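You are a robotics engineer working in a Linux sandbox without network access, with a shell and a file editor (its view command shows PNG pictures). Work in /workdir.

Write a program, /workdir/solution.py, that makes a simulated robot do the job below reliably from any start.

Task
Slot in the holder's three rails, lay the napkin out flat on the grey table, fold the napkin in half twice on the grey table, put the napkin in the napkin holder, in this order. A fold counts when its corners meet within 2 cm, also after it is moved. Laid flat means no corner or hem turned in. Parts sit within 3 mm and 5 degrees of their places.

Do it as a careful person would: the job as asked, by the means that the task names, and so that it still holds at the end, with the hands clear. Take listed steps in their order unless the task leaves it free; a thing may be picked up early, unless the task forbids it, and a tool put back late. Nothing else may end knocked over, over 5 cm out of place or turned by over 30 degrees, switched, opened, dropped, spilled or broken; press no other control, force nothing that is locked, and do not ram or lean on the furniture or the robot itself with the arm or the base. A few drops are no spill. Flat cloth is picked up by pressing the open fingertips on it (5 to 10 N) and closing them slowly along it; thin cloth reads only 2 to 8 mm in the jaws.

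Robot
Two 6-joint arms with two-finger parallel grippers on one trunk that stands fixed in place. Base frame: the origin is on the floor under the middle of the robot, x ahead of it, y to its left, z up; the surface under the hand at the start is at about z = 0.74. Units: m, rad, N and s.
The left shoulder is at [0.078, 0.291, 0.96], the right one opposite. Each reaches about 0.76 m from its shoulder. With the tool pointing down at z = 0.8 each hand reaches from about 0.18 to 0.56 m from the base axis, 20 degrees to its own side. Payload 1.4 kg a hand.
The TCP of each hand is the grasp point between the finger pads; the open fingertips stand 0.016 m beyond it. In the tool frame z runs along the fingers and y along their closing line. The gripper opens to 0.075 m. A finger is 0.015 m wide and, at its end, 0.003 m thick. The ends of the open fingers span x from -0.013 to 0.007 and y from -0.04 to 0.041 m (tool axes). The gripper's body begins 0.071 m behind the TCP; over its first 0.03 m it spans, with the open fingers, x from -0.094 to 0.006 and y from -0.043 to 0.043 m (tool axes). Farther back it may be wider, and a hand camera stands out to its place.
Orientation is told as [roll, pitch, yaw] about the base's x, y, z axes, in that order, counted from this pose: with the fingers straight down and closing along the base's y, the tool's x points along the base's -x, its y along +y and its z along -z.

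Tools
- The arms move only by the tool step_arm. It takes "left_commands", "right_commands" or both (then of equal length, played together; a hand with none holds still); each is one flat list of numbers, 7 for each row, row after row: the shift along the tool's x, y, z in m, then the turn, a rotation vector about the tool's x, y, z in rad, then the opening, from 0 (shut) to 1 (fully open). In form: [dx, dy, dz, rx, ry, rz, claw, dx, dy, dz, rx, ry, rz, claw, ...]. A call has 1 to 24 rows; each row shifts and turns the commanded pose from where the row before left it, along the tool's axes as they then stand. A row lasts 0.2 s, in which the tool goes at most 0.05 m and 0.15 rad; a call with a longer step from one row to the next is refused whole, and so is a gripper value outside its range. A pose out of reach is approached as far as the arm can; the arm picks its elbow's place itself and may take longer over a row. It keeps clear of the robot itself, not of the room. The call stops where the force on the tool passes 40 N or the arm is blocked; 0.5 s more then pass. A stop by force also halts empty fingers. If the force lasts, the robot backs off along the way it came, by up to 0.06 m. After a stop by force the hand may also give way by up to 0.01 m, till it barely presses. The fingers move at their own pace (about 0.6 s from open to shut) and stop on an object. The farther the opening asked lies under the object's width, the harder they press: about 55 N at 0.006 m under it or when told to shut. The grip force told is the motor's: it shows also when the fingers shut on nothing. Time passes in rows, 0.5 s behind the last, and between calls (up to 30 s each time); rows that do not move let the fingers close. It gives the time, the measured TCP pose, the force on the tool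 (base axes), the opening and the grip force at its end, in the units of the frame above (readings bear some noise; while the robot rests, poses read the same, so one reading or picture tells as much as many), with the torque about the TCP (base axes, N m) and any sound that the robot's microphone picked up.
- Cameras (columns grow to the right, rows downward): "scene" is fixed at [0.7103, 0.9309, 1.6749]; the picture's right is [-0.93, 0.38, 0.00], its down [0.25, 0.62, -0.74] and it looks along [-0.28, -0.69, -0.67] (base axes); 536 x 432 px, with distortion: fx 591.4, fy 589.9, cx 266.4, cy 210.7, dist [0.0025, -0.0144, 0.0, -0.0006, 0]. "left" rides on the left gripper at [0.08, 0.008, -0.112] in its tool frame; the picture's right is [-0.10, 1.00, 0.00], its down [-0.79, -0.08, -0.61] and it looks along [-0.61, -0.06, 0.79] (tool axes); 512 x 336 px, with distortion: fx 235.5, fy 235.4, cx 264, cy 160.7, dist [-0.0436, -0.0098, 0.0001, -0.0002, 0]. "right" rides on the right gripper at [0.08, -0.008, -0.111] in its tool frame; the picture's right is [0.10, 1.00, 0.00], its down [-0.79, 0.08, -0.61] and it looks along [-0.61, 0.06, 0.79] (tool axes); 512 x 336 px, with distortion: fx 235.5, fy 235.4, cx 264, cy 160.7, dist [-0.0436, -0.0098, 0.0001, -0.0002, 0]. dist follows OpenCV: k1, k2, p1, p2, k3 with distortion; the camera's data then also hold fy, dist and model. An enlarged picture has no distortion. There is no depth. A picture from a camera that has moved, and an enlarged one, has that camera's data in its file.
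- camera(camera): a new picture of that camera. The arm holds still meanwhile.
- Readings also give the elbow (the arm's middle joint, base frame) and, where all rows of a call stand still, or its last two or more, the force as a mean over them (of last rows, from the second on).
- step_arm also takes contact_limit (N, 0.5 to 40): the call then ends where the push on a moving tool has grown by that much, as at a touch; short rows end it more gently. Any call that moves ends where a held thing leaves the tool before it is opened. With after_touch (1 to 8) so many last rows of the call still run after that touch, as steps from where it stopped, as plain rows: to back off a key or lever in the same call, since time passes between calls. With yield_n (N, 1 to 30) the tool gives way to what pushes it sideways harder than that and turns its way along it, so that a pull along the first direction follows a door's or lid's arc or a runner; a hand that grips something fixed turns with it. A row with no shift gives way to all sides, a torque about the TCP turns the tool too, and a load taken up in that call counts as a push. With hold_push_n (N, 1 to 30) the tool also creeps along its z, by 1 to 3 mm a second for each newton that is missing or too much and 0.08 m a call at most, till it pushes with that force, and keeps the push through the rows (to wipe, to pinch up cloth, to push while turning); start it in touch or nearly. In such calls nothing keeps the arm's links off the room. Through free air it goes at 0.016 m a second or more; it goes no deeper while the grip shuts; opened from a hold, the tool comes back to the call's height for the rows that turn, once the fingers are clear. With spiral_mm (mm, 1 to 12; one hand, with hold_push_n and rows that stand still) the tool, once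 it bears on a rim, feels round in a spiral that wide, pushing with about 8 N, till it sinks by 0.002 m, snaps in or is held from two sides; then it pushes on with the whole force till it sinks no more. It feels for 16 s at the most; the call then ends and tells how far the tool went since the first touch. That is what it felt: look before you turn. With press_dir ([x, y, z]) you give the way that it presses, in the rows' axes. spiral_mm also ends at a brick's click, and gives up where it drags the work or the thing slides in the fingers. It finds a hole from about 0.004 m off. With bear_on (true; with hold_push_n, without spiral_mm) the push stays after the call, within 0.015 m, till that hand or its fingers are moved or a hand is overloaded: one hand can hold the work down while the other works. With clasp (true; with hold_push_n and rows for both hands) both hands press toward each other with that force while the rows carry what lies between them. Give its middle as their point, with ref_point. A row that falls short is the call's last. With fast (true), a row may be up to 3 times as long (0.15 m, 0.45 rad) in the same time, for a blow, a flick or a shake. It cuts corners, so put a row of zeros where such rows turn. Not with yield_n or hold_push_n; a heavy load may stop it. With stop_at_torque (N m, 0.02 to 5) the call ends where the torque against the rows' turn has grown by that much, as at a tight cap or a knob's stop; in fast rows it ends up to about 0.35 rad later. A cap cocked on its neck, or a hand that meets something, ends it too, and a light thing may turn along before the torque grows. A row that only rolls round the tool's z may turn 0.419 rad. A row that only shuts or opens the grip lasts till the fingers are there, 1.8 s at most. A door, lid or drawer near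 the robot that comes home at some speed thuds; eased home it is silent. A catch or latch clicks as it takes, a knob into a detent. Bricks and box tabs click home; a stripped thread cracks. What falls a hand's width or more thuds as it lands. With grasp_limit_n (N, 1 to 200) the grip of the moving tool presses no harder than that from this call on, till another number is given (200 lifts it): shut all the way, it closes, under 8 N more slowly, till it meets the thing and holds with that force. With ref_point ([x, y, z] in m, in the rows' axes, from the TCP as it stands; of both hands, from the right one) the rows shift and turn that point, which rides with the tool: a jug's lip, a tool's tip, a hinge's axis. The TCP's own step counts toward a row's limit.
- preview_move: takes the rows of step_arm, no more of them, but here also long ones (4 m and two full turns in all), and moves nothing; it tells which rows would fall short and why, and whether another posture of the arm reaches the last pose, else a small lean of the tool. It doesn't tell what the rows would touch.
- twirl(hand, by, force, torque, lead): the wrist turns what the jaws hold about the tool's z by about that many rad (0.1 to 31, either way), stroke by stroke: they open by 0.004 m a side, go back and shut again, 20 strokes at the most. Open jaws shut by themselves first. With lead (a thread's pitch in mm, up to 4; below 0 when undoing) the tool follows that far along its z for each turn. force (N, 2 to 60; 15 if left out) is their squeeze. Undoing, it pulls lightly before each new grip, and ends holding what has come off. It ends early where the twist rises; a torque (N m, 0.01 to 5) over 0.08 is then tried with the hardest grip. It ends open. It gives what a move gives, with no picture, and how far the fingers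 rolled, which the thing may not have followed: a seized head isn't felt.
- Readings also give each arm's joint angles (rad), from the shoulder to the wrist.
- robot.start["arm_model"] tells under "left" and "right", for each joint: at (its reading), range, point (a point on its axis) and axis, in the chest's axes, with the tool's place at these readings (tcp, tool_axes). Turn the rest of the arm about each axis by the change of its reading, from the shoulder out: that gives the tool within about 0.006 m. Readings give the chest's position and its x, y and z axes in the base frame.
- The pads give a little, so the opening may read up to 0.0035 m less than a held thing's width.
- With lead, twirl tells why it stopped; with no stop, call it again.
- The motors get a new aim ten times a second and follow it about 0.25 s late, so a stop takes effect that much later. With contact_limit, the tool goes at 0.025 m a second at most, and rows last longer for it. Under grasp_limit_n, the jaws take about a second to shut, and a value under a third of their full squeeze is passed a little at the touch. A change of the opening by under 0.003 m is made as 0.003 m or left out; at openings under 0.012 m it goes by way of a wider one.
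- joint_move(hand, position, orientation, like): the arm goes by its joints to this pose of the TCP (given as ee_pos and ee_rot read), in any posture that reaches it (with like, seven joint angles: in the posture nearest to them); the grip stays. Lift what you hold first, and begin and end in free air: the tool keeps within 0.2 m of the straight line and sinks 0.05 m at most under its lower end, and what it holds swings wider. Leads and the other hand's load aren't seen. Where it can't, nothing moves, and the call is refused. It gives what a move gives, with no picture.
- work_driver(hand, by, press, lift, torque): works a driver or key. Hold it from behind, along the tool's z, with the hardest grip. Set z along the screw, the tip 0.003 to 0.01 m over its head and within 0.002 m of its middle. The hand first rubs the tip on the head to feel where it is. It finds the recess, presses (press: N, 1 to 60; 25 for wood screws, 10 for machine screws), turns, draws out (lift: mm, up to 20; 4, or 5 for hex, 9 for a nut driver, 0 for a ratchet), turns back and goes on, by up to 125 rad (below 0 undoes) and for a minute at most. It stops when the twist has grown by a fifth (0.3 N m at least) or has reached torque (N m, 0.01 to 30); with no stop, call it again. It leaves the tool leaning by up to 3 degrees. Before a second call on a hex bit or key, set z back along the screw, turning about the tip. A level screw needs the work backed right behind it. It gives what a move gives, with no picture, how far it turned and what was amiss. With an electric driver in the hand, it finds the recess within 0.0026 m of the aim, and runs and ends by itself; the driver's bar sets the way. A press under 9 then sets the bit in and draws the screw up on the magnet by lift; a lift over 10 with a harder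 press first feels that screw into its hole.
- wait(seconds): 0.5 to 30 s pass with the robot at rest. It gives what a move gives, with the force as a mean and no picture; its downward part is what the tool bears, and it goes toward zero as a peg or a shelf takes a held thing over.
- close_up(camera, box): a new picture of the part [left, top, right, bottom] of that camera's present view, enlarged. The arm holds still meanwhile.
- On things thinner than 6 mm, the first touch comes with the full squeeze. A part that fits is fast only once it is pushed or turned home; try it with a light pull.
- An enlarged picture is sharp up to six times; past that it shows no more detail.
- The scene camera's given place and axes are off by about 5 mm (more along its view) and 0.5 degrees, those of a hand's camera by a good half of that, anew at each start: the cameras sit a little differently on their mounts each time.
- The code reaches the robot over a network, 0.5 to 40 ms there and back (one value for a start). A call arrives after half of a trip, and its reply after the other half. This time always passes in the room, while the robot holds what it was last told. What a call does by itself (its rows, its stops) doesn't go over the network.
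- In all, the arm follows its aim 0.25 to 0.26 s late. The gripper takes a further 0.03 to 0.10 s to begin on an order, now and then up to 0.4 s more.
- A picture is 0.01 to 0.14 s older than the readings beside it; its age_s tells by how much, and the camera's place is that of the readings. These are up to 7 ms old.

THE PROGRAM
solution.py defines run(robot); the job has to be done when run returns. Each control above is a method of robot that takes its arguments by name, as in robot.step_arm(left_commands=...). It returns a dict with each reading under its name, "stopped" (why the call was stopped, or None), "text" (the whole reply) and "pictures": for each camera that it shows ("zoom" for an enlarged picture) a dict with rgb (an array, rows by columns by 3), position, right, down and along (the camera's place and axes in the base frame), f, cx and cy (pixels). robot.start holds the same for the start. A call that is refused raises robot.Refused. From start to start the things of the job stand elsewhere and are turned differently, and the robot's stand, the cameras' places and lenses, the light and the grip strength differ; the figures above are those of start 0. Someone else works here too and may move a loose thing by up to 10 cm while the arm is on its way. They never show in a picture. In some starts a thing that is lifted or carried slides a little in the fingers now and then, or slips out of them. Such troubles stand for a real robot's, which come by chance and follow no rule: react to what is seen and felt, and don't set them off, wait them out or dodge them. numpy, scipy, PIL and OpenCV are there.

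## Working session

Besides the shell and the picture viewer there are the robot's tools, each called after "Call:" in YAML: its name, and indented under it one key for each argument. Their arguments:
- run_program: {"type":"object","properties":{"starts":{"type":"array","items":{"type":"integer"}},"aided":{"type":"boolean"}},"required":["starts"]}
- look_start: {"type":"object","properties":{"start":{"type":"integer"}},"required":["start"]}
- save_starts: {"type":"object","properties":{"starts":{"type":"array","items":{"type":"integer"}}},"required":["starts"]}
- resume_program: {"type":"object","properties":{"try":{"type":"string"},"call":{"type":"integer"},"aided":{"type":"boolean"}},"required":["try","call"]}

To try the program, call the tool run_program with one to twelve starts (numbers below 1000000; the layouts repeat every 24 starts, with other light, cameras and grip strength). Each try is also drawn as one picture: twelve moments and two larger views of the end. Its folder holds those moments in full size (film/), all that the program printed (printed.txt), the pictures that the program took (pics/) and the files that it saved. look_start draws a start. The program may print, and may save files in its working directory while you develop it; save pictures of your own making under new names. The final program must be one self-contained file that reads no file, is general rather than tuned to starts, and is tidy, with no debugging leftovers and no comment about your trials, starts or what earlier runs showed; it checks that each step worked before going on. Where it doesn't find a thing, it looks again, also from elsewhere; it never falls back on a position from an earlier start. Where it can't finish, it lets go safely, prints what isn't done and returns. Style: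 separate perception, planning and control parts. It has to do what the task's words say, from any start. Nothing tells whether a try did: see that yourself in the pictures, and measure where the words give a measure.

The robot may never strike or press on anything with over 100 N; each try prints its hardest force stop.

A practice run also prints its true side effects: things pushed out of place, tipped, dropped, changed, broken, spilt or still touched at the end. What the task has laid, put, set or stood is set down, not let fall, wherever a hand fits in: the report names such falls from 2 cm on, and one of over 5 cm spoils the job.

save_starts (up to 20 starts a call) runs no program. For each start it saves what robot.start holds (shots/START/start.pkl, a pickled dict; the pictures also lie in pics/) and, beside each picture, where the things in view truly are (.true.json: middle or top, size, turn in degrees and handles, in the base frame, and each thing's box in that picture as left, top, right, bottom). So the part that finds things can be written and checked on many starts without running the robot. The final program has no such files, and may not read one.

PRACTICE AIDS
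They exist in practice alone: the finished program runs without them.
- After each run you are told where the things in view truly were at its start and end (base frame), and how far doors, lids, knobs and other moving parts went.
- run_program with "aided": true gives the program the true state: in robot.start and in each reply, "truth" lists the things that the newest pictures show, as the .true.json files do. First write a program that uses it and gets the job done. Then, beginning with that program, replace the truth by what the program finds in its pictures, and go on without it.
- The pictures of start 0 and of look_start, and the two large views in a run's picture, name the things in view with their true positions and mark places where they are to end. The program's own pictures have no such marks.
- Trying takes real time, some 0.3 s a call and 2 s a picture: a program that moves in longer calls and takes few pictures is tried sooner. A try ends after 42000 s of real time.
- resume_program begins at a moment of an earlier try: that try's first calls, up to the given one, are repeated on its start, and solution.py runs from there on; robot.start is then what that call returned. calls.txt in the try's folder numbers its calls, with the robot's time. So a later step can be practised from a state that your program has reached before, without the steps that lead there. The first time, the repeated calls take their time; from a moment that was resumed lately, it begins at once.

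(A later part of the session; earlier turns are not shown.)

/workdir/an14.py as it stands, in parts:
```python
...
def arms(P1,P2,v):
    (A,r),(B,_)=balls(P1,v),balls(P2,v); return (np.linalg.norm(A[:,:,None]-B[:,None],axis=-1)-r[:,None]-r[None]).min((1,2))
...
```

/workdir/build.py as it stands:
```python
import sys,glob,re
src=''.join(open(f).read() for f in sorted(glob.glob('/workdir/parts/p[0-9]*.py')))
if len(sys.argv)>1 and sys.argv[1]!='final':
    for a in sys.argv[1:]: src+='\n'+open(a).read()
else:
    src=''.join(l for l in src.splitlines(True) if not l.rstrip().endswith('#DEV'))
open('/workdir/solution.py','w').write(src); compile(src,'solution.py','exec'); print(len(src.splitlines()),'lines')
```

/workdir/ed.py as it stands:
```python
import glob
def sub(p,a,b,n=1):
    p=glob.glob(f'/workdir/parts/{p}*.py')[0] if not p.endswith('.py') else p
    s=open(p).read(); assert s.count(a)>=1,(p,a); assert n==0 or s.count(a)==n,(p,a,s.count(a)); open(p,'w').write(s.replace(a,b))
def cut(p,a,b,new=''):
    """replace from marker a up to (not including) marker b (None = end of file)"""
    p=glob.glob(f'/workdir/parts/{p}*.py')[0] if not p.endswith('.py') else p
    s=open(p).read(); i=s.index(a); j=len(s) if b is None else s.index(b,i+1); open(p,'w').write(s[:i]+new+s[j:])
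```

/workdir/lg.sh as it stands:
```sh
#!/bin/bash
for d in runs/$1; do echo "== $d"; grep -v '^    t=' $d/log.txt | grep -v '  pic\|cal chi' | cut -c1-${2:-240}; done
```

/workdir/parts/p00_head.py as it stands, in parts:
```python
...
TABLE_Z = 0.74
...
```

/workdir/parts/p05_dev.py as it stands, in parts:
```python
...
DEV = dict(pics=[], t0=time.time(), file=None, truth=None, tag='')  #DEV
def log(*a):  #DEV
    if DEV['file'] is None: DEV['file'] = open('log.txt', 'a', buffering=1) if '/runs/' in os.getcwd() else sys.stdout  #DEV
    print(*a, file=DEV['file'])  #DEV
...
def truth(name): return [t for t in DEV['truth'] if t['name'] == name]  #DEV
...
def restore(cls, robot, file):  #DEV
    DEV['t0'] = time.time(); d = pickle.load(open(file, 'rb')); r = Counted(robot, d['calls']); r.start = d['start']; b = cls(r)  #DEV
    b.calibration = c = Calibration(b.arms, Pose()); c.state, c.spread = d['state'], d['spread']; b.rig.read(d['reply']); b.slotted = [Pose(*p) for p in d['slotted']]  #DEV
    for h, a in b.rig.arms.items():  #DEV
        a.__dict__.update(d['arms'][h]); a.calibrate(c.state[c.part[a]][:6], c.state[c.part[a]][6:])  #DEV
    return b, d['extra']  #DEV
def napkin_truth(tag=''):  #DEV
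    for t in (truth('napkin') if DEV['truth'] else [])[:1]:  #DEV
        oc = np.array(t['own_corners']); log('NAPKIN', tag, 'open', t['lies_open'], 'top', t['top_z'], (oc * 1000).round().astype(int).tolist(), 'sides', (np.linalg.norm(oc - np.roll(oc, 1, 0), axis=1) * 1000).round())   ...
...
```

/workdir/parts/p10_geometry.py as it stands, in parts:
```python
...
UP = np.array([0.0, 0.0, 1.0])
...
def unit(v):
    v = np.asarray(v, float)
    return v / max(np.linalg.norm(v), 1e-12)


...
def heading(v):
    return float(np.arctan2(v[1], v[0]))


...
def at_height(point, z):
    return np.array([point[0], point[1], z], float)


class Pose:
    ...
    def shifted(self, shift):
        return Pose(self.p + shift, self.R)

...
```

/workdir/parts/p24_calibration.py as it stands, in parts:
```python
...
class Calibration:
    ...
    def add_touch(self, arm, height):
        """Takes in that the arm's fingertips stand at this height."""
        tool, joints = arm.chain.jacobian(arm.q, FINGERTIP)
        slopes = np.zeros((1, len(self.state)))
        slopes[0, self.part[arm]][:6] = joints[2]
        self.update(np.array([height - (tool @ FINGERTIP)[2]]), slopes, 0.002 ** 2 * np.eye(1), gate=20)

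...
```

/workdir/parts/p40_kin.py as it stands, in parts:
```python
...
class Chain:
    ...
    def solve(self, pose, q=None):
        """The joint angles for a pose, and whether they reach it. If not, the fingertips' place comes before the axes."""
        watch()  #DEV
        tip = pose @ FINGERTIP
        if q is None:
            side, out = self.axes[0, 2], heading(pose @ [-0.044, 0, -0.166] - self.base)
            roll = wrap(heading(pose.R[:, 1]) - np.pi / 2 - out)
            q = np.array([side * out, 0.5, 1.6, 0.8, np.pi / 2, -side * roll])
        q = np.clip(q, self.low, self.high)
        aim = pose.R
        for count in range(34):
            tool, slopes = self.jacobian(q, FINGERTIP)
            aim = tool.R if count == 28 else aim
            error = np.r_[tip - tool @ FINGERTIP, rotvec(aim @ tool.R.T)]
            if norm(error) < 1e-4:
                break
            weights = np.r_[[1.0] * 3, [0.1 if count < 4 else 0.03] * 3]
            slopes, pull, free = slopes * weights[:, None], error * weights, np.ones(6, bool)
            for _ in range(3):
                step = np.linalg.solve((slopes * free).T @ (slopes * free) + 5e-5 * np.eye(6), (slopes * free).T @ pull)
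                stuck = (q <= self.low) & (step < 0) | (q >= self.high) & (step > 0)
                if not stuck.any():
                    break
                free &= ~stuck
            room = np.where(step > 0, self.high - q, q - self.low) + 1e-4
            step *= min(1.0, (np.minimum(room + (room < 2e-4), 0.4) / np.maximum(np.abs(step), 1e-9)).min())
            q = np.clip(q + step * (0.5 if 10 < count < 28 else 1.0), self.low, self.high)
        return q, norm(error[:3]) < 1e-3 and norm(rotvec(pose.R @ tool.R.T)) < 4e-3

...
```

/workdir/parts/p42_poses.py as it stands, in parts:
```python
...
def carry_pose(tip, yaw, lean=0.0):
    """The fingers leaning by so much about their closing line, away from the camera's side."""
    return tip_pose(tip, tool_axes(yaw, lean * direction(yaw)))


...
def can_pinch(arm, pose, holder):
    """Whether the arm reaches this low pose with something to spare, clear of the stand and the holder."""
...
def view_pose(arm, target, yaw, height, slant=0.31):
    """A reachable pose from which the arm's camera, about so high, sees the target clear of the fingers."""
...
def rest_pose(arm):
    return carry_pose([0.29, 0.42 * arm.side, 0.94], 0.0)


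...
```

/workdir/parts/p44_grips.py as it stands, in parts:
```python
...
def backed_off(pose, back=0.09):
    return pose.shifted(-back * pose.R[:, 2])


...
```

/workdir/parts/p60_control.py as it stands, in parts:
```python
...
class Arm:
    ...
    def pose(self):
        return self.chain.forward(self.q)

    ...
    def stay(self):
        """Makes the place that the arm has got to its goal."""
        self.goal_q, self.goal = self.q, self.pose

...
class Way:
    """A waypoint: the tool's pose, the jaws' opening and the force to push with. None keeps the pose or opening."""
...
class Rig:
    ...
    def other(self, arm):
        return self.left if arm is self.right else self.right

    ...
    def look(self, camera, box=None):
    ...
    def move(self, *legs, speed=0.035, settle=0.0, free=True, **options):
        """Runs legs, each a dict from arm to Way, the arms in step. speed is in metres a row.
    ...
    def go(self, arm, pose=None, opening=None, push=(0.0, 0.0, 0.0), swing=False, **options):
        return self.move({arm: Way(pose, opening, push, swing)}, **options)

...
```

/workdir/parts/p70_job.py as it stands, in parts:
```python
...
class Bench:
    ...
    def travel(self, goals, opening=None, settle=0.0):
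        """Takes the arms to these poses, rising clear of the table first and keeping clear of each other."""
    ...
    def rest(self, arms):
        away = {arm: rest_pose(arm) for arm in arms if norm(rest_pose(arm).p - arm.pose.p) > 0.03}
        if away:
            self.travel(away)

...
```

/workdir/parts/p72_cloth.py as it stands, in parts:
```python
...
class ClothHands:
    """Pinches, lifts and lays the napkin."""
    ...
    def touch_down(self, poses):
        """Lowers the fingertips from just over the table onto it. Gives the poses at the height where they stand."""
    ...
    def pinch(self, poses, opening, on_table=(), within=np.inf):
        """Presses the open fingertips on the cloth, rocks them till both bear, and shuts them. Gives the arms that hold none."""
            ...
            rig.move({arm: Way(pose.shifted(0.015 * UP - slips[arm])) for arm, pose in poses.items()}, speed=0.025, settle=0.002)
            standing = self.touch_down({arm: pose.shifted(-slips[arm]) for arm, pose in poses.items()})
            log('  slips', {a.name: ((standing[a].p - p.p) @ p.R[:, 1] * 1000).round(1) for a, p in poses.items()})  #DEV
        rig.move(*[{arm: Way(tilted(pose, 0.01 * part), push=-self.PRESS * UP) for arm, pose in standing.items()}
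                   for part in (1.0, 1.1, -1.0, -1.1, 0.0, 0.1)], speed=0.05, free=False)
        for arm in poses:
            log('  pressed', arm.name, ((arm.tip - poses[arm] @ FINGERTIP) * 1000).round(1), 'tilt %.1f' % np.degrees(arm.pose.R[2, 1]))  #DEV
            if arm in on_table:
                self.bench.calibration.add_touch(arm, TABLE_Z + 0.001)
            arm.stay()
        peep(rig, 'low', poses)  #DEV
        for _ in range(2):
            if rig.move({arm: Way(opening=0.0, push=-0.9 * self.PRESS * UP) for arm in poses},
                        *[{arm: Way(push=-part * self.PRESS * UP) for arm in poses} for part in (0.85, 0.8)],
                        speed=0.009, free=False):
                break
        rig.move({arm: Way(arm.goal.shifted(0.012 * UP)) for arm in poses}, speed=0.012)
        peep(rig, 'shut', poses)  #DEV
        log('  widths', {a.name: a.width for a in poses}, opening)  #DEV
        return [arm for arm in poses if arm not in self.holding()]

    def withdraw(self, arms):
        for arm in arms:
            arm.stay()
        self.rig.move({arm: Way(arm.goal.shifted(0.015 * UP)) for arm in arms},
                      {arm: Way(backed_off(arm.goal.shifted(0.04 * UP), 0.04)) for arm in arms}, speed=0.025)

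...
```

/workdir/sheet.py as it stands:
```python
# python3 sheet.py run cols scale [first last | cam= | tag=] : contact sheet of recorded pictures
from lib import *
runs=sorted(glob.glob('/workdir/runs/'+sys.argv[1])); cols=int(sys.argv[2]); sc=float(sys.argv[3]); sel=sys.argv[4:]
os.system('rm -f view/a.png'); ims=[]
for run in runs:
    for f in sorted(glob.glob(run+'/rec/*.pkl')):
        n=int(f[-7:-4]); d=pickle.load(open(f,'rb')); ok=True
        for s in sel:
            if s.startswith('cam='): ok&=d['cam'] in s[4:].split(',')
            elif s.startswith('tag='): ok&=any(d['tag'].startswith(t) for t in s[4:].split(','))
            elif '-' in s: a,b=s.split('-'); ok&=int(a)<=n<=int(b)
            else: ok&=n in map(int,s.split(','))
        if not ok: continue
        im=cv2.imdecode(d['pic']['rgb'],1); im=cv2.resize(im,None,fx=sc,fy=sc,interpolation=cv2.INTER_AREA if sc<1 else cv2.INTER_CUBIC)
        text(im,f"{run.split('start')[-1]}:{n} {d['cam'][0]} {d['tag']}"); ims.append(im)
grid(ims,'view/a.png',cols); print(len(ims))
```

```bash
cd /workdir && cat parts/p70_job.py parts/p74_spread.py
```

```text
# =============================================================================
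# The job: looking round
# =============================================================================

class Bench:
    """The robot at the table: gets about, looks, and keeps track of the holder."""

    TRAVEL_Z = TABLE_Z + 0.11

    def __init__(self, robot):
        self.rig = Rig(robot)
        self.arms = list(self.rig.arms.values())
        self.calibration = None
        self.slotted = []

    @property
    def holder(self):
        return self.calibration.holder

    @property
    def keep_out(self):
        """The part of the table's plan beyond the holder, where other pink things stand."""
        return TABLE_CHART.points(TABLE_Z)[..., 1] > self.holder.p[1] + BASE_HALF

    def travel(self, goals, opening=None, settle=0.0):
        """Takes the arms to these poses, rising clear of the table first and keeping clear of each other."""
        rise = {arm: Way(arm.goal.shifted((self.TRAVEL_Z - arm.tip[2]) * UP)) for arm in goals
                if arm.tip[2] < self.TRAVEL_Z - 0.03}
        joints = {arm: arm.chain.solve(rise[arm].pose, arm.goal_q)[0] if arm in rise else arm.goal_q for arm in self.arms}
        singly = [{arm: pose} for arm, pose in goals.items()]
        aside = {arm: rest_pose(arm) for arm in self.arms if arm in goals or arm.tip[2] > self.TRAVEL_Z - 0.03 and arm.opening > 0}
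        routes = [[goals], singly, singly[::-1]] + [[{arm: pose}, goals] for arm, pose in aside.items()] + [[aside, goals]]
        best = (-np.inf, None)
        for route in routes:
            gap = route_clearance(joints, [{arm: arm.chain.solve(pose)[0] for arm, pose in stage.items()} for stage in route])
            best = (gap, route) if gap > best[0] + 0.003 else best
            if gap > 0.025:
                break
        if best[0] < .025 or best[1] is not routes[0]: log(f'  ROUTE gap {best[0]:.3f}', [[a.name for a in s] for s in best[1]])  #DEV
        swings = [{arm: Way(pose, opening if arm in goals else None, swing=True) for arm, pose in stage.items()} for stage in best[1]]
        self.rig.move(*([rise] if rise else []), *swings, speed=0.04)
        for arm in goals:
            arm.stand_free()
        if settle:
            self.rig.settle(list(goals), settle)

    def rest(self, arms):
        away = {arm: rest_pose(arm) for arm in arms if norm(rest_pose(arm).p - arm.pose.p) > 0.03}
        if away:
            self.travel(away)

    def sight_holder(self, arm, view, anew=False):
        """Measures the holder in a hand's picture; anew, it may have been moved. Gives its pose in that picture, or None."""
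        guess, score = spot_holder(view, self.holder)
        if score < 0.1:
            return None
        seen, agree, spread = fit_holder(view, guess, np.r_[[0.02] * 3, [0.08] * 3],
                                         rails=[guess @ place for place in self.slotted], pearls=PEARLS if anew else ())
        log(f'  holder {arm.name} score {score:.2f} agree {agree}', len(DEBUG.get('pearls', ())))  #DEV
        if agree < (50 if anew else 90):
            return None
        if anew:
            self.calibration.forget_holder(seen)
        self.calibration.add_holder(arm, view, seen, spread)
        return seen

    def look_at_holder(self, arm, yaw=0.0):
        """Finds the holder again. Gives a picture of the whole of it, and its pose in that picture."""
        for turn in yaw + np.array([0.0, 0.0, 0.3, -0.3, 0.6]):
            pose = view_pose(arm, self.holder.p - 0.04 * direction(turn), turn, 0.36, 0.55)
            if pose is not None:
                self.travel({arm: pose}, JAW_TRAVEL)
                view, before = self.rig.look(arm.name), self.holder
                seen = self.sight_holder(arm, view, anew=True)
                if seen is not None and norm(self.holder.p - before.p) < 0.025:
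                    return view, seen
        raise Halt("the holder was lost from sight")

    def find_holder(self):
        """Finds the holder, and learns from pictures of it where the hands truly are."""
        DEV['tag'] = 'cal'  #DEV
        self.rest(self.arms)
        holder, score = max((spot_holder(self.rig.look(camera)) for camera in ("scene",) + HANDS), key=lambda s: s[1])
        if score < 0.15:
            raise Halt("the holder was not found")
        self.calibration = Calibration(self.arms, holder)
        for arm in (self.rig.right, self.rig.left):
            views = []
            for turn, height in ((0.0, 0.36), (1.3, 0.34), (0.7, 0.25), (-0.7, 0.25), (-1.4, 0.34)):
                pose = view_pose(arm, self.holder.p, heading(outward(arm, self.holder.p)) + turn * arm.side, height)
                if pose is not None:
                    self.travel({arm: pose})
                    views.append(self.rig.look(arm.name))
                    self.sight_holder(arm, views[-1])
            self.calibration.add_fingertips(arm, views)
            if arm is self.rig.right:
                self.rest([arm])
        log('CAL', (self.calibration.state * 1000).round(0))  #DEV

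    def survey(self, near):
        """Looks at the napkin from both sides, and again where part of it was not seen."""
        rig, sights, napkin = self.rig, [], None
        goals = {arm: view_pose(arm, near + [0.0, 0.1 * arm.side, 0.0], -arm.side * np.pi / 2, 0.36, 0.5)
                 for arm in self.arms}
        for _ in range(5):
            goals = {arm: pose for arm, pose in goals.items() if pose is not None}
            if not goals:
                break
            self.travel(goals, JAW_TRAVEL)
            sights += [Sight(rig.look(arm.name)) for arm in goals]
            napkin = Napkin(sights, self.keep_out)
            if not napkin.found or len(napkin.unseen) < 40:
                break
            gap = napkin.unseen[np.linalg.norm(napkin.unseen - napkin.unseen.mean(axis=0), axis=1).argmin()]
            arm = rig.left if gap[1] > 0.05 else rig.right
            self.rest([rig.other(arm)])
            goals = {arm: view_pose(arm, gap, heading(outward(arm, gap)), 0.35)}
        return napkin


class Spreader:
    """Lays the napkin out flat: takes two corners, lets it hang from them and draws it down on the table."""

    HANG, NEAR = 0.33, 0.27
    ACROSS = direction(np.pi / 2)

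    def __init__(self, bench):
        self.bench, self.rig, self.hands = bench, bench.rig, ClothHands(bench)

    def place(self, x, height, width=NAPKIN_SIDE):
        """The middle of a hem that lies across the table, beside the holder."""
        return np.array([x, self.bench.holder.p[1] - BASE_HALF - 0.035 - max(width, NAPKIN_SIDE) / 2, TABLE_Z + height])

    def aim(self, grips):
        """Hovers over the grips and finds their tips again from close by. Tells whether the cloth is still there."""
        self.bench.travel({grip.arm: backed_off(grip.pose) for grip in grips}, JAW_TRAVEL)
        DEV['tag'] = 'hover'  #DEV
        for grip in grips:
            sight = Sight(self.rig.look(grip.arm.name))
            region = np.linalg.norm(TABLE_CHART.points(TABLE_Z) - grip.point, axis=-1) < 0.06
            near = [corner for corner in sight.corners(region)
                    if norm(corner.point - grip.corner.point) < 0.04 and corner.inward @ grip.corner.inward > 0.6]
            corner = min(near, key=lambda c: c.flaw + 50 * norm(c.point - grip.corner.point), default=None)
            if corner is not None and corner.flaw < 3.5:
                log('  re-aim', grip.arm.name, ((corner.point - grip.corner.point) * 1000).round(), f'{grip.corner.flaw:.1f} -> {corner.flaw:.1f}')  #DEV
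                corner.flaw = min(corner.flaw, grip.corner.flaw)
                grip.corner = corner
            if not grip.place(sight.cloth | ~sight.known & region, self.bench.holder):
                return False
        return True

    def take(self, grips):
        """Pinches the cloth at the grips. Gives those that hold it."""
        empty = grips
        for tilt in (0.0, 0.02, -0.02):
            if not empty or not self.aim(empty):
                break
            arms = self.hands.pinch({grip.arm: tilted(grip.pose, tilt) for grip in empty}, empty[0].opening,
                                    [grip.arm for grip in empty if grip.corner.flaw < 1.8])
            empty = [grip for grip in empty if grip.arm in arms]
        return [grip for grip in grips if grip not in empty]

    def tow(self, arm):
        """Lets the napkin hang from one hand and lays it down across the table. Gives where that hand lets go."""
        first, last = self.place(0.42, self.HANG) + 0.1 * self.ACROSS, self.place(0.42, 0.015) - 0.2 * self.ACROSS
        if arm is self.rig.left:
            first[1], last[1] = max(last[1], -0.22), first[1] + 0.03
        yaw = np.clip(tool_yaw(arm.goal), *np.sort([-1.6 * arm.side, 0.6 * arm.side]))
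        self.rig.go(arm, arm.goal.shifted(max(0.0, TABLE_Z + 0.1 - arm.tip[2]) * UP))
        self.bench.rest([self.rig.other(arm)])
        self.bench.travel({arm: carry_pose(first, yaw)})
        self.rig.go(arm, carry_pose(last, yaw), speed=0.03)
        self.hands.let_go([arm])
        return [last]

    def hang(self, grips, top):
        """Lifts both grips till the hem hangs across at top, and draws it taut. Gives the hands' yaws and span."""
        rig, hands = self.rig, self.hands
        begin = {grip.arm: tool_yaw(grip.pose) for grip in grips}
        yaws = {grip.arm: begin[grip.arm] + wrap(-grip.arm.side * np.pi / 2 - heading(grip.hem)) for grip in grips}
        line, middle = rig.left.tip - rig.right.tip, at_height((rig.left.tip + rig.right.tip) / 2, TABLE_Z + 0.12)
        span = min(norm(line) - 0.005, 0.33)
        rig.move({arm: Way(arm.goal.shifted(0.08 * UP)) for arm in yaws},
                 *[hands.abreast({arm: begin[arm] + part * (yaws[arm] - begin[arm]) for arm in yaws}, middle + part * (top - middle),
                                 direction(heading(line) + part * wrap(np.pi / 2 - heading(line))), span + part * max(0.0, 0.18 - span))
                   for part in (0.25, 0.5, 0.75, 1.0)], speed=0.03)
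        most = 0.283 if hold_near_hem(grips) else 0.4
        span = hands.stretch(yaws, top, self.ACROSS, max(span, 0.18), most)
        peep(rig, 'hang', []); napkin_truth(f'hang span {span:.3f} yaws {np.round(list(yaws.values()), 2)}')  #DEV
        return yaws, span

    def draw_down(self, yaws, span, stations):
        """Takes both hands through stations of x, height and tilt. Tells whether they still hold the napkin."""
        if len(self.hands.holding()) == 2:
            self.rig.move(*[self.hands.abreast(yaws, self.place(x, height, span + 0.025), self.ACROSS, span, tilt)
                            for x, height, tilt in stations], speed=0.025, free=False)
        return len(self.hands.holding()) == 2

    def lay_away(self, grips):
        """Lays the napkin with its free hem near the robot. Gives where the hands let go, or None if one lost it."""
        yaws, span = self.hang(grips, self.place(self.NEAR, self.HANG))
        if not self.draw_down(yaws, span, np.linspace([self.NEAR, self.HANG, 0.0], [self.NEAR + 0.3, 0.015, 0.3], 6)[1:]):
            return None
        ends = [arm.tip for arm in yaws]
        self.hands.let_go(list(yaws))
        return ends

    def lay_toward(self, grips):
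        """Lays the napkin with the held hem near the robot, and draws the pleat out. Gives [], or None if a hand lost it."""
        far, low, length = self.NEAR + 0.36, self.NEAR + 0.105, 0.11
        yaws, span = self.hang(grips, self.place(far, 0.3))
        if not self.draw_down(yaws, span, [*np.linspace([far, 0.27, 0.5], [low, 0.035, 0.25], 6), (low + 0.022, 0.012, 0.25)]):
            return None
        self.hands.draw_out({arm: tip_pose(at_height(arm.goal @ FINGERTIP, TABLE_Z + 0.002), arm.goal.R) for arm in yaws},
                            {arm: np.array([-length, 0.005 * arm.side, 0.0]) for arm in yaws}, 0.05)
        return []

    def try_once(self, napkin, shun, may_finish):
        """Takes the napkin up and lays it down again. Gives the tips to shun next, and whether it was meant to lie flat now."""
        rig, holder = self.rig, self.bench.holder
        grips = choose_grips(napkin, rig.left, rig.right, holder, shun) or choose_tow(napkin, self.bench.arms, holder, shun)
        if not grips:
            raise Halt("the napkin lies out of reach")
        finish = may_finish and hold_near_hem(grips)
        log('GRIPS', [(g.corner.point[:2].round(3).tolist(), round(g.corner.flaw, 1), round(float(g.cost), 2)) for g in grips], 'finish' if finish else 'away')  #DEV
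        DEV['peep'] = finish  #DEV
        for grip in grips:
            grip.tab = 0.014 * finish
        held = self.take(grips)
        ends = (self.lay_toward if finish else self.lay_away)(held) if len(held) == 2 else None
        if ends is not None:
            return [(end, 1.5) for end in ends], finish
        if self.hands.holding():
            log('TOW')  #DEV
            return [(end, 0.0) for end in self.tow(self.hands.holding()[0])], False
        log('TAKE failed')  #DEV
        return shun + [(grip.corner.point, 2.0) for grip in grips], False
```

```bash
cd /workdir && grep -n -A32 "^FOLD {'left': \[0.385" runs/032_start24/log.txt | cut -c1-200; grep -B12 -A3 "widths" runs/029_start24/log.txt | cut -c1-200
```

```text
90:FOLD {'left': [0.385, -0.107, 0.74, -0.47, 0.6], 'right': [0.472, -0.154, 0.74, -0.47, 0.2]}
91-    t=278.7 real=268 l n=21 tip=[334.1 -85.  814.7] miss=[ 5.2  1.1 -0.4] rot=[-0.1 -0.5  0.4] lag=[  2.  23. -12. -29.  20.  13.] F=[-3.3, 5.5, 1.4] w=0.0569 gf=0.0 
92-    t=278.7 real=268 r n=21 tip=[ 488.9 -161.2  832.3] miss=[-1.  -0.7 -4.1] rot=[-0.1  0.5  0.2] lag=[  9.  32. -17.  15. -15.  14.] F=[-10.7, -1.9, -0.6] w=0.0562 gf=0.0 
93-    t=280.2 real=273 l n=5 tip=[ 385.2 -106.5  756.9] miss=[-0.5 -0.2 -1.9] rot=[ 0.2 -0.1 -0. ] lag=[ -8.  25. -13. -19. -12. -18.] F=[-3.7, 5.4, 2.7] w=0.0569 gf=0.0 
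94-    t=280.2 real=273 r n=5 tip=[ 469.2 -155.1  754.9] miss=[2.7 1.3 0.1] rot=[-0.1 -0.4  0.2] lag=[ 13.  28.  -4. -11. -12.  18.] F=[-6.0, -1.9, 1.4] w=0.0562 gf=0.0 
95-    t=281.0 real=277 r n=1 tip=[ 471.6 -153.8  754.3] miss=[ 0.3 -0.1  0.7] rot=[-0.2 -0.1  0.2] lag=[ 14.  29. -17.  15.  17.  16.] F=[-11.1, -2.2, 1.3] w=0.0562 gf=0.0 
96-    t=283.1 real=293 l n=5 tip=[ 391.1 -116.1  749.3] miss=[ -6.4   9.5 -15.3] rot=[2.2 1.2 0.4] lag=[ -8.  43.  24.  -3.  -7. -13.] F=[-2.5, 2.0, 6.0] w=0.0536 gf=0.0 
97-    t=283.1 real=293 r n=5 tip=[ 473.4 -154.6  742.5] miss=[-1.5  0.7 -8.5] rot=[0.1 0.2 0.3] lag=[ 12.  36.  21. -33.  10.  14.] F=[-4.3, -2.3, 5.9] w=0.0562 gf=0.1 
98-  slips {'left': np.float64(-5.6), 'right': np.float64(0.0)}
99-    t=284.6 real=304 l n=2 tip=[ 391.8 -116.2  758.5] miss=[-0.7  0.   2.7] rot=[-0.  -0.1  0.2] lag=[ -8. -34.  -8.  19. -11. -13.] F=[0.7, -2.5, -2.9] w=0.0565 gf=0.0 
100-    t=284.6 real=304 r n=2 tip=[ 472.8 -154.6  754.7] miss=[ 0.6 -0.  -0.1] rot=[ 0.1 -0.3  0.3] lag=[ 10. -30.  -7.   5.  12.  13.] F=[0.9, -0.2, -3.5] w=0.0562 gf=0.0 
101-    t=285.8 real=310 l n=1 tip=[378.2 -95.9 754. ] miss=[ 0.2 -1.3  1. ] rot=[-0.1 -0.2  0.1] lag=[  0. -27.  11.  14.  18.   9.] F=[2.4, -2.8, -2.5] w=0.0554 gf=0.0 
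102-    t=285.8 real=310 r n=1 tip=[ 467.5 -154.2  752.1] miss=[2.9 1.1 2.9] rot=[ 0.4 -0.6  0.4] lag=[ 10. -28.   3.  -2.  -6.   1.] F=[9.4, 1.6, -2.0] w=0.0562 gf=0.1 
103-    t=286.5 real=316 r n=1 tip=[ 469.  -153.6  753.5] miss=[1.5 0.5 1.5] rot=[ 0.2 -0.3  0.2] lag=[ 10. -28. -15.  11. -14. -18.] F=[0.3, -0.2, -2.5] w=0.0562 gf=0.0 
104-    t=287.3 real=323 r n=1 tip=[ 469.3 -152.4  754.2] miss=[ 1.1 -0.7  0.8] rot=[-0.2 -0.3  0. ] lag=[ 10. -28. -18.  11.  -9. -18.] F=[0.0, -0.3, -3.0] w=0.0562 gf=0.1 
105-    t=288.8 real=335 l n=5 tip=[ 385.3 -104.3  748.4] miss=[ -6.9   7.1 -14.4] rot=[ 2.   1.5 -0.3] lag=[ 0. 45. 15.  2. 12.  5.] F=[-1.9, 2.3, 5.9] w=0.0554 gf=0.0 
106-    t=288.8 real=335 r n=5 tip=[ 469.1 -152.6  742.7] miss=[ 1.3 -0.5 -8.7] rot=[-0.3  0.  -0.2] lag=[ 10.  43.   5. -28.  -9. -13.] F=[-6.7, -1.7, 4.3] w=0.0558 gf=0.2 
107-  slips {'left': np.float64(2.4), 'right': np.float64(-0.2)}
108-    t=290.8 real=349 l n=7 tip=[ 385.4 -105.6  747.8] miss=[-0.2  1.3  0.6] rot=[ 0.6 -0.4 -0.2] lag=[ 13.  52.  16.  89.   7. -16.] F=[-2.1, 4.0, 6.6] w=0.0554 gf=0.1 
109-    t=290.8 real=349 r n=7 tip=[ 470.8 -153.9  741.3] miss=[-1.7  1.3  1.4] rot=[0.6 0.4 0.3] lag=[ -6.  14.  29. -63.  13. -12.] F=[7.6, 2.6, 6.4] w=0.0558 gf=0.1 
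110-  pressed left [0.7 1.1 7.8] tilt -0.7
111-  pressed right [-1.1 -0.   1.3] tilt -0.2
112-  pic 19 left low
113-  pic 20 right low
114-    t=293.3 real=372 l n=9 tip=[ 384.  -105.3  747.7] miss=[ 1.5 -0.2  0.1] rot=[-0.7  0.1  0.1] lag=[ 5. 42. 17. 57. -7. -8.] F=[-2.6, 2.8, 5.6] w=0.0018 gf=54.8 
115-    t=293.3 real=372 r n=9 tip=[ 469.2 -153.4  741.5] miss=[ 1.5 -0.5 -0.2] rot=[-0.4 -0.2  0.1] lag=[ -5.  11.  18. -56.  22.  -5.] F=[2.0, 1.1, 4.6] w=0.0079 gf=8.9 
116-    t=294.4 real=381 l n=3 tip=[ 386.6 -106.   761.5] miss=[-1.1  0.4 -1.8] rot=[-0.2  0.6 -0.1] lag=[  7. -26. -11.  13.   3.  -7.] F=[0.6, -0.3, -2.7] w=0.0018 gf=54.9 
117-    t=294.4 real=381 r n=3 tip=[ 469.8 -152.8  751.1] miss=[ 1.  -1.1  2.1] rot=[-0.5 -0.5  0.1] lag=[ -5. -37.  -6.   9.  -5.  -5.] F=[-0.6, 1.7, -2.9] w=0.0018 gf=47.2 
118-  pic 21 left shut
119-  pic 22 right shut
120-  widths {'left': 0.0018, 'right': 0.0018} 0.056
121-NAPKIN pinched open 0.45 top 0.775 [[573, -4, 741], [554, -34, 754], [407, -278, 747], [394, -224, 741]] sides [284.  38. 285.  56.]
122-    t=299.5 real=423 l n=21 tip=[529.9 -72.1 907. ] miss=[-1.9 -0.5 -1.6] rot=[ 0.5  0.1 -0.8] lag=[ -8.  24. -18.  24. -18. -30.] F=[-7.5, 4.7, -2.2] w=0.0018 gf=54.5 
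    t=246.9 real=17 l n=15 tip=[375.3 -70.4 833. ] miss=[ 2.9 -1.6 -3. ] rot=[-0.2 -0.2  0.4] lag=[  8.  39. -40.  15.  15.  22.] F=[-5.0, 6.4, 0.3] w=0.0554 gf=0.1 
    t=248.4 real=20 l n=5 tip=[379.2 -74.8 755.5] miss=[-1.   2.8 -0.5] rot=[ 0.3  0.4 -0.5] lag=[  8.  19.  20. -11.  14.   4.] F=[0.7, -1.1, 1.3] w=0.0554 gf=0.0 
    t=249.2 real=21 l n=1 tip=[376.9 -70.3 752.6] miss=[ 1.4 -1.7  2.4] rot=[-0.4 -0.3 -0.1] lag=[ -8.  15.  19.   7.  14. -15.] F=[-3.6, 3.4, 1.0] w=0.0554 gf=0.0 
    t=250.0 real=23 l n=1 tip=[379.4 -70.9 751.9] miss=[-1.2 -1.1  3.1] rot=[-0.1  0.1 -0. ] lag=[ -6. -27.  18.  -6.  12. -12.] F=[5.5, -7.3, -0.8] w=0.0554 gf=0.0 
    t=250.7 real=24 l n=1 tip=[381.9 -74.5 758. ] miss=[-3.7  2.5 -3. ] rot=[ 0.4  0.7 -0. ] lag=[  8. -30.  10.   7. -16.  14.] F=[-2.0, 2.1, -2.3] w=0.0554 gf=0.1 
    t=251.8 real=29 l n=3 tip=[381.5 -75.9 742. ] miss=[-3.3  3.9 -9. ] rot=[ 0.7  0.5 -0.2] lag=[  8.  25.  44. -34. -10.  10.] F=[-3.4, 4.1, 5.3] w=0.0554 gf=0.1 
    t=253.8 real=44 l n=7 tip=[382.6 -78.1 741.4] miss=[-1.   2.2  0.5] rot=[ 0.4 -0.   0.1] lag=[  5.  55.  31. -18.  44.   0.] F=[-6.7, 8.2, 9.2] w=0.0554 gf=0.1 
  pressed left [ 4.4 -6.1  1.4] tilt -0.3
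  pic 2 left low
    t=256.6 real=68 l n=9 tip=[383.9 -78.4 741.8] miss=[-1.3  0.3 -0.4] rot=[-0.3  0.  -0. ] lag=[  5.  39.  45. -30.  31.  -2.] F=[-6.7, 6.2, 7.5] w=0.0022 gf=45.2 
    t=257.8 real=76 l n=3 tip=[386.8 -82.  756.7] miss=[-4.2  3.9 -3.3] rot=[ 0.5  0.6 -0. ] lag=[  5. -48.  43.  -9.  13.  -2.] F=[7.6, -6.8, -1.5] w=0.0018 gf=44.0 
  pic 3 left shut
  widths {'left': 0.0018} 0.056
EMPTY []
NAPKIN pinched open 0.41 top 0.797 [[479, 67, 741], [470, 54, 756], [470, -200, 741], [430, -207, 741]] sides [278.  22. 254.  41.]
CHECKPOINT pinched call 190
```

```bash
cd /workdir && cat > e1.py <<'EOF'
from ed import *
sub('p72','''        for _ in range(2):
            if rig.move({arm: Way(opening=0.0, push=-0.9 * self.PRESS * UP) for arm in poses},
                        *[{arm: Way(push=-part * self.PRESS * UP) for arm in poses} for part in (0.85, 0.8)],
                        speed=0.009, free=False):
                break
''','''        for _ in range(3):
            done = rig.move({arm: Way(opening=0.0, push=-0.9 * self.PRESS * UP) for arm in poses},
                            *[{arm: Way(push=-part * self.PRESS * UP) for arm in poses} for part in (0.85, 0.8)],
                            speed=0.009, free=False)
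            if done and all(arm.squeeze > 30 or arm.width < self.HOLDS for arm in poses):
                break
''')
sub('p72','''                self.bench.calibration.add_touch(arm, TABLE_Z + 0.001)
            arm.stay()
''','''                self.bench.calibration.add_touch(arm, TABLE_Z + 0.001)
            arm.stay()
            if DEV.get('zero'): arm.lead[:3] = 0  #DEV
''')
EOF
python e1.py; cat > exp.py <<'EOF'
def run(robot):
    b,extra=restore(Bench,robot,'/workdir/runs/028_start24/ck_fold1.pkl'); DEV['limit']=1500; rig=b.rig; h=ClothHands(b); DEV['zero']=True
    try:
        for name,s,inset,opening,press in (('left',.25,.03,.056,8),('right',.7,.03,.056,8),('left',.45,.03,.056,8),('right',.55,.035,.04,8),('left',.2,.035,.04,11),('right',.75,.035,.07,11)):
            arm=rig.arms[name]; b.rest([rig.other(arm)]); rig.look('scene'); napkin_truth('before')
            c=np.array(truth('napkin')[0]['own_corners']); along=unit(at_height(c[2]-c[1],0)); out=np.cross(UP,along)
            p=at_height(c[1]+s*(c[2]-c[1])-inset*out,TABLE_Z); pose=carry_pose(p,heading(out))
            log('TRIAL',name,s,inset,opening,press,can_pinch(arm,pose,b.holder)); h.PRESS=press
            b.travel({arm:backed_off(pose)},opening); h.pinch({arm:pose},opening)
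            rig.look('scene'); napkin_truth('pinched')
            rig.go(arm,pose.shifted(.05*UP-.02*out),speed=.02); rig.go(arm,pose.shifted(.06*UP-.08*out),speed=.02)
            DEV['tag']='peeled'; rig.look('scene'); napkin_truth('peeled'); DEV['tag']=''
            rig.go(arm,pose.shifted(.04*UP-.01*out),speed=.02); rig.go(arm,pose.shifted(.012*UP),speed=.02)
            st=h.touch_down({arm:pose}); rig.move({arm:Way(st[arm],push=-4*UP)},{arm:Way(opening=opening,push=-4*UP)},speed=.009,free=False); h.withdraw([arm])
        rig.look('scene'); napkin_truth('end')
    except KeyboardInterrupt: log('watchdog')
EOF
python build.py exp.py
```

```text
2163 lines
```

Call:
resume_program:
  try: "028_start24"
  call: 175
  aided: true

```text
start 24: the program ran to its end; ended at 444 s after 114 calls; force stops 0; side effects: napkin is still touched; picture: runs/033_start24/film.png
truly, at the start (base frame, m): rhinestone rail middle [0.286, 0.281, 0.752], turned -99.0 degrees; rhinestone rail middle [0.338, 0.253, 0.752], turned 87.0 degrees; rhinestone rail middle [0.372, 0.257, 0.752], turned -89.0 degrees; napkin middle [0.458, -0.135, 0.755], its own corners [[0.472, -0.083, 0.741], [0.554, -0.101, 0.756], [0.523, -0.224, 0.741], [0.333, -0.131, 0.741]], 37% lying open; grey table top [0.595, -0.02, 0.74], turned -90.0 degrees; napkin holder top [0.54, 0.255, 0.748], turned -90.0 degrees; napkin holder middle [0.54, 0.255, 0.766], turned -90.0 degrees; little drawer middle [0.344, 0.505, 0.755], turned -90.0 degrees; little drawer middle [0.499, 0.465, 0.755], turned -90.0 degrees
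truly, at the end (base frame, m): rhinestone rail middle [0.286, 0.281, 0.752], turned -99.0 degrees; rhinestone rail middle [0.338, 0.253, 0.752], turned 87.0 degrees; rhinestone rail middle [0.372, 0.257, 0.752], turned -89.0 degrees; napkin middle [0.357, -0.123, 0.764], its own corners [[0.463, 0.01, 0.741], [0.388, -0.066, 0.742], [0.409, -0.168, 0.786], [0.393, -0.196, 0.767]], 36% lying open; grey table top [0.595, -0.02, 0.74], turned -90.0 degrees; napkin holder top [0.54, 0.255, 0.748], turned -90.0 degrees; little drawer middle [0.344, 0.505, 0.755], turned -90.0 degrees; little drawer middle [0.344, 0.63, 0.755], turned -90.0 degrees; little drawer middle [0.499, 0.465, 0.755], turned -90.0 degrees; chest top middle [0.505, 0.608, 0.755], turned -90.0 degrees; red tape gun middle [0.449, -0.526, 0.769], turned 10.0 degrees; napkin holder middle [0.54, 0.255, 0.766], turned -90.0 degrees
truly, parts that move: brown carton left bottom flap turns from 90 (shut) to 0 (open) degrees: 0 at the start, 0 to 0 on the way, 0 at the end
```

```bash
cd /workdir && ./lg.sh '033*' | grep -v slips; python sheet.py 033_start24 3 1.0 tag=peeled
```

```text
== runs/033_start24
NAPKIN before open 0.49 top 0.76 [[471, 95, 741], [463, 85, 757], [459, -229, 743], [429, -222, 741]] sides [320.  20. 314.  31.]
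TRIAL left 0.25 0.03 0.056 8 True
  pressed left [1.  0.8 0.4] tilt -0.2
  widths {'left': 0.0018} 0.056
NAPKIN pinched open 0.48 top 0.764 [[474, 96, 741], [463, 69, 755], [471, -209, 742], [435, -208, 741]] sides [306.  32. 278.  36.]
NAPKIN peeled open 0.48 top 0.813 [[471, 102, 741], [389, 24, 753], [467, -176, 743], [435, -208, 741]] sides [312. 114. 215.  45.]
NAPKIN before open 0.47 top 0.77 [[474, 126, 741], [435, 74, 750], [477, -182, 743], [442, -190, 741]] sides [318.  66. 260.  36.]
TRIAL right 0.7 0.03 0.056 8 True
  pressed right [-1.6 -1.6  0.3] tilt -0.2
  widths {'right': 0.0025} 0.056
NAPKIN pinched open 0.43 top 0.769 [[492, 103, 741], [452, 52, 751], [484, -157, 746], [458, -157, 748]] sides [262.  66. 211.  26.]
NAPKIN peeled open 0.38 top 0.821 [[491, 22, 741], [433, -8, 751], [406, -140, 753], [401, -139, 756]] sides [185.  66. 135.   6.]
NAPKIN before open 0.44 top 0.775 [[489, 83, 741], [447, 34, 751], [489, -173, 754], [468, -162, 749]] sides [246.  65. 211.  24.]
TRIAL left 0.45 0.03 0.056 8 False
  pressed left [-0.8 -1.2  2.4] tilt -2.9
  widths {'left': 0.0029} 0.056
NAPKIN pinched open 0.4 top 0.792 [[496, 72, 741], [457, 23, 752], [500, -138, 747], [476, -133, 749]] sides [206.  64. 167.  25.]
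NAPKIN peeled open 0.35 top 0.843 [[461, -2, 741], [406, -28, 754], [444, -95, 749], [433, -105, 752]] sides [107.  62.  77.  15.]
NAPKIN before open 0.41 top 0.782 [[474, 87, 741], [443, 35, 752], [497, -181, 749], [481, -169, 749]] sides [256.  62. 223.  20.]
TRIAL right 0.55 0.035 0.04 8 True
  pressed right [-1.3  0.1 -0.3] tilt 0.2
  widths {'right': 0.0022} 0.04
NAPKIN pinched open 0.42 top 0.771 [[477, 84, 741], [444, 36, 752], [504, -175, 748], [485, -176, 750]] sides [260.  59. 219.  19.]
NAPKIN peeled open 0.38 top 0.822 [[467, -5, 741], [416, -34, 752], [461, -147, 748], [448, -158, 750]] sides [154.  60. 122.  17.]
NAPKIN before open 0.46 top 0.764 [[450, 94, 741], [425, 41, 752], [496, -212, 753], [479, -214, 749]] sides [309.  60. 263.  18.]
TRIAL left 0.2 0.035 0.04 11 True
  pressed left [ 5.7 -6.6  0.2] tilt 0.1
  widths {'left': 0.0018} 0.04
NAPKIN pinched open 0.47 top 0.777 [[451, 96, 741], [434, 40, 753], [496, -212, 753], [479, -214, 749]] sides [311.  60. 260.  18.]
NAPKIN peeled open 0.46 top 0.826 [[451, 89, 741], [377, -8, 760], [494, -158, 745], [482, -195, 755]] sides [286. 123. 191.  40.]
NAPKIN before open 0.45 top 0.769 [[448, 100, 741], [401, 5, 741], [496, -165, 745], [481, -196, 755]] sides [298. 106. 195.  36.]
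TRIAL right 0.75 0.035 0.07 11 True
  pressed right [-1.9 -2.1 -1. ] tilt -0.0
  widths {'right': 0.0029} 0.07
NAPKIN pinched open 0.4 top 0.782 [[448, 94, 741], [404, -3, 742], [479, -137, 747], [467, -168, 754]] sides [263. 107. 154.  34.]
watchdog
5
```

```bash
cd /workdir; cat > exp.py <<'EOF'
def run(robot):
    b,extra=restore(Bench,robot,'/workdir/runs/028_start24/ck_fold1.pkl'); DEV['limit']=900; rig=b.rig; h=ClothHands(b); DEV['zero']=True
    try:
        for name,s,inset,opening,press in (('left',.25,.03,.056,18),('right',.78,.045,.056,18),):
            arm=rig.arms[name]; b.rest([rig.other(arm)]); rig.look('scene'); napkin_truth('before')
            c=np.array(truth('napkin')[0]['own_corners']); along=unit(at_height(c[2]-c[1],0)); out=np.cross(UP,along)
            p=at_height(c[1]+s*(c[2]-c[1])-inset*out,TABLE_Z); pose=carry_pose(p,heading(out))
            log('TRIAL',name,s,inset,opening,press,can_pinch(arm,pose,b.holder)); h.PRESS=press
            b.travel({arm:backed_off(pose)},opening); DEV['peep']=True; h.pinch({arm:pose},opening)
            rig.look('scene'); napkin_truth('pinched')
            rig.go(arm,pose.shifted(.05*UP-.02*out),speed=.02)
            other=rig.other(arm); b.travel({other:view_pose(other,p,-other.side*np.pi/2,.2,.9) or rest_pose(other)}); DEV['tag']='peeled'; rig.look(other.name); b.rest([other])
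            rig.look('scene'); napkin_truth('peeled'); DEV['tag']=''
            rig.go(arm,pose.shifted(.012*UP),speed=.02)
            st=h.touch_down({arm:pose}); rig.move({arm:Way(st[arm],push=-8*UP)},{arm:Way(opening=opening,push=-8*UP)},speed=.009,free=False); h.withdraw([arm])
        rig.look('scene'); napkin_truth('end')
    except KeyboardInterrupt: log('watchdog')
EOF
python build.py exp.py
```

```text
2164 lines
```

Call:
resume_program:
  try: "028_start24"
  call: 175
  aided: true

```text
start 24: the program ran to its end; ended at 332 s after 56 calls; force stops 0; side effects: none; picture: runs/034_start24/film.png
truly, at the start (base frame, m): rhinestone rail middle [0.286, 0.281, 0.752], turned -99.0 degrees; rhinestone rail middle [0.338, 0.253, 0.752], turned 87.0 degrees; rhinestone rail middle [0.372, 0.257, 0.752], turned -89.0 degrees; napkin middle [0.458, -0.135, 0.755], its own corners [[0.472, -0.083, 0.741], [0.554, -0.101, 0.756], [0.523, -0.224, 0.741], [0.333, -0.131, 0.741]], 37% lying open; grey table top [0.595, -0.02, 0.74], turned -90.0 degrees; napkin holder top [0.54, 0.255, 0.748], turned -90.0 degrees; napkin holder middle [0.54, 0.255, 0.766], turned -90.0 degrees; little drawer middle [0.344, 0.505, 0.755], turned -90.0 degrees; little drawer middle [0.499, 0.465, 0.755], turned -90.0 degrees
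truly, at the end (base frame, m): rhinestone rail middle [0.286, 0.281, 0.752], turned -99.0 degrees; rhinestone rail middle [0.338, 0.253, 0.752], turned 87.0 degrees; rhinestone rail middle [0.372, 0.257, 0.752], turned -89.0 degrees; napkin middle [0.392, -0.083, 0.744], its own corners [[0.481, 0.063, 0.741], [0.473, 0.041, 0.757], [0.468, -0.216, 0.743], [0.441, -0.215, 0.741]], 44% lying open; grey table top [0.595, -0.02, 0.74], turned -90.0 degrees; napkin holder top [0.54, 0.255, 0.748], turned -90.0 degrees; little drawer middle [0.344, 0.505, 0.755], turned -90.0 degrees; little drawer middle [0.344, 0.63, 0.755], turned -90.0 degrees; little drawer middle [0.499, 0.465, 0.755], turned -90.0 degrees; chest top middle [0.505, 0.608, 0.755], turned -90.0 degrees; napkin holder middle [0.54, 0.255, 0.766], turned -90.0 degrees; red tape gun middle [0.449, -0.526, 0.769], turned 10.0 degrees
truly, parts that move: brown carton left bottom flap turns from 90 (shut) to 0 (open) degrees: 0 at the start, 0 to 0 on the way, 0 at the end
```

```bash
cd /workdir && ./lg.sh '034*' | grep -v slips; grep -B6 -A3 "pressed" runs/034_start24/log.txt | cut -c1-190; python sheet.py 034_start24 4 0.9
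```

```text
== runs/034_start24
NAPKIN before open 0.49 top 0.76 [[471, 95, 741], [463, 85, 757], [459, -229, 743], [429, -222, 741]] sides [320.  20. 314.  31.]
TRIAL left 0.25 0.03 0.056 18 True
  pressed left [-0.8 -2.  -1.6] tilt -0.1
  widths {'left': 0.0018} 0.056
NAPKIN pinched open 0.46 top 0.763 [[468, 89, 741], [460, 64, 762], [470, -211, 742], [438, -204, 740]] sides [295.  34. 276.  33.]
  ROUTE gap -0.015 [['right']]
    TEXT right hand out of reach, approached as far as the arm can: row 13 (row 13: the arm would meet the other arm; short by 0.036 m and 0.122 rad)
  RESYNC right [ 0.  0.  2.  0. -2.  2.] 264.6 
    TEXT right hand out of reach, approached as far as the arm can: row 1 (row 1: the arm would meet the other arm; short by 0.018 m and 0.07 rad)
  RESYNC right [2. 0. 0. 0. 0. 0.] 266.1 
NAPKIN peeled open 0.46 top 0.803 [[473, 93, 741], [455, 39, 755], [471, -207, 741], [438, -204, 740]] sides [299.  59. 247.  33.]
NAPKIN before open 0.47 top 0.766 [[480, 83, 741], [467, 76, 758], [469, -213, 743], [439, -208, 740]] sides [294.  23. 289.  31.]
TRIAL right 0.78 0.045 0.056 18 True
  pressed right [-1.  -1.4 -1. ] tilt -0.6
  widths {'right': 0.0029} 0.056
NAPKIN pinched open 0.41 top 0.782 [[482, 64, 741], [473, 45, 757], [468, -192, 746], [441, -194, 744]] sides [261.  26. 237.  27.]
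  ROUTE gap -0.033 [['left']]
    TEXT left hand out of reach, approached as far as the arm can: row 18 (row 18: the arm would meet the other arm; short by 0.025 m and 0.052 rad)
  RESYNC left [0. 1. 2. 0. 0. 0.] 309.0 
    TEXT left hand out of reach, approached as far as the arm can: row 1 (row 1: the arm would meet the other arm; short by 0.04 m and 0.105 rad)
  RESYNC left [0. 0. 0. 0. 0. 0.] 310.6 
NAPKIN peeled open 0.36 top 0.821 [[483, 51, 741], [473, 29, 757], [447, -174, 753], [419, -156, 743]] sides [217.  29. 205.  35.]
NAPKIN end open 0.44 top 0.768 [[481, 63, 741], [473, 41, 757], [468, -216, 743], [441, -215, 741]] sides [281.  28. 257.  27.]
    t=247.5 real=19 l n=1 tip=[428.6   9.6 750.1] miss=[ 3.4 -2.7  4.9] rot=[-0.7 -0.6 -0.1] lag=[ -9.  27. -22.  12. -16. -17.] F=[-6.2, 3.9, 0.9] w=0.0554 gf=0.1 
    t=248.2 real=22 l n=1 tip=[431.2   8.4 753. ] miss=[ 0.8 -1.6  2. ] rot=[-0.3 -0.3  0.3] lag=[ -7. -27. -20.   8. -17. -10.] F=[-0.3, 0.5, -2.4] w=0.0554 gf=0.0 
    t=248.9 real=23 l n=1 tip=[432.7   5.6 754.2] miss=[-0.7  1.3  0.8] rot=[ 0.4  0.  -0.1] lag=[ -7. -29. -20.  -7. -10.  14.] F=[1.5, -1.4, -1.8] w=0.0554 gf=0.0 
    t=250.5 real=30 l n=5 tip=[430.8   5.5 740.7] miss=[ 1.2  1.4 -6.7] rot=[ 0.4 -0.  -0.4] lag=[ -9.  39.   5. -21.  -9.   7.] F=[-1.1, 0.1, 6.0] w=0.0558 gf=0.4 
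  slips {'left': np.float64(-1.4)}
    t=253.0 real=52 l n=10 tip=[431.2   4.9 738.4] miss=[-0.5  0.6  2.3] rot=[ 0.2  0.1 -0. ] lag=[  8. 119.  30. -43.  61.  -1.] F=[-4.2, 5.2, 18.5] w=0.0554 gf=0.1 
  pressed left [-0.8 -2.  -1.6] tilt -0.1
  pic 1 left low
    t=255.4 real=77 l n=9 tip=[431.5   5.7 739.1] miss=[-0.3 -0.8 -0.6] rot=[-0.2  0.  -0. ] lag=[  1.  82.  38. -41.  48.  -0.] F=[-0.7, 0.7, 14.8] w=0.005 gf=8.7 
    t=256.6 real=91 l n=3 tip=[431.7   6.  739. ] miss=[-0.5 -1.1 -0.6] rot=[-0.3  0.1 -0. ] lag=[  1.  82.  38. -41.  46.  -0.] F=[-1.0, 0.9, 15.4] w=0.005 gf=8.7 
--
    t=285.3 real=265 r n=5 tip=[ 420.9 -148.9  754.7] miss=[ 2.7 -0.9  0.3] rot=[ 0.4 -0.1  0.3] lag=[  4.  24.   6. -14.   9.   7.] F=[0.8, 0.0, 3.1] w=0.0551 gf=0.1 
    t=286.1 real=269 r n=1 tip=[ 420.5 -149.1  753.1] miss=[ 3.1 -0.6  1.9] rot=[ 0.2 -0.3 -0. ] lag=[-13.  23. -19.  13. -14. -19.] F=[-6.8, -1.8, 1.4] w=0.0551 gf=0.0 
    t=286.8 real=274 r n=1 tip=[ 424.1 -149.6  755.1] miss=[-0.5 -0.2 -0.1] rot=[ 0.  -0.1 -0.2] lag=[-13.  21. -13.   9. -14. -16.] F=[-4.8, -0.9, 2.4] w=0.0551 gf=0.0 
    t=288.3 real=286 r n=5 tip=[ 422.4 -150.3  741.1] miss=[ 1.2  0.6 -7.1] rot=[ 0.  -0.1 -0.3] lag=[-10.  38.  13. -34. -14. -13.] F=[0.0, 0.4, 6.1] w=0.0547 gf=0.1 
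  slips {'right': np.float64(-0.5)}
    t=290.9 real=311 r n=10 tip=[ 422.6 -151.1  739. ] miss=[-0.2  0.9  2.1] rot=[ 0.7  0.3 -0.2] lag=[-14.  83.  50. -82.  -1.  -6.] F=[3.3, 1.5, 19.8] w=0.0547 gf=0.0 
  pressed right [-1.  -1.4 -1. ] tilt -0.6
  pic 7 right low
    t=298.3 real=394 r n=9 tip=[ 423.3 -153.1  738.9] miss=[-0.7  1.9  0.1] rot=[0.2 0.1 0.1] lag=[  3.  66.  31. -75.  -0.  -3.] F=[-1.7, -0.4, 16.0] w=0.0068 gf=9.4 
    t=299.4 real=406 r n=3 tip=[ 423.7 -152.9  739.6] miss=[-1.1  1.8 -0.6] rot=[0.2 0.2 0.1] lag=[  3.  68.  31. -75.  -0.  -3.] F=[-1.2, 0.2, 15.4] w=0.0068 gf=8.3 
13
```

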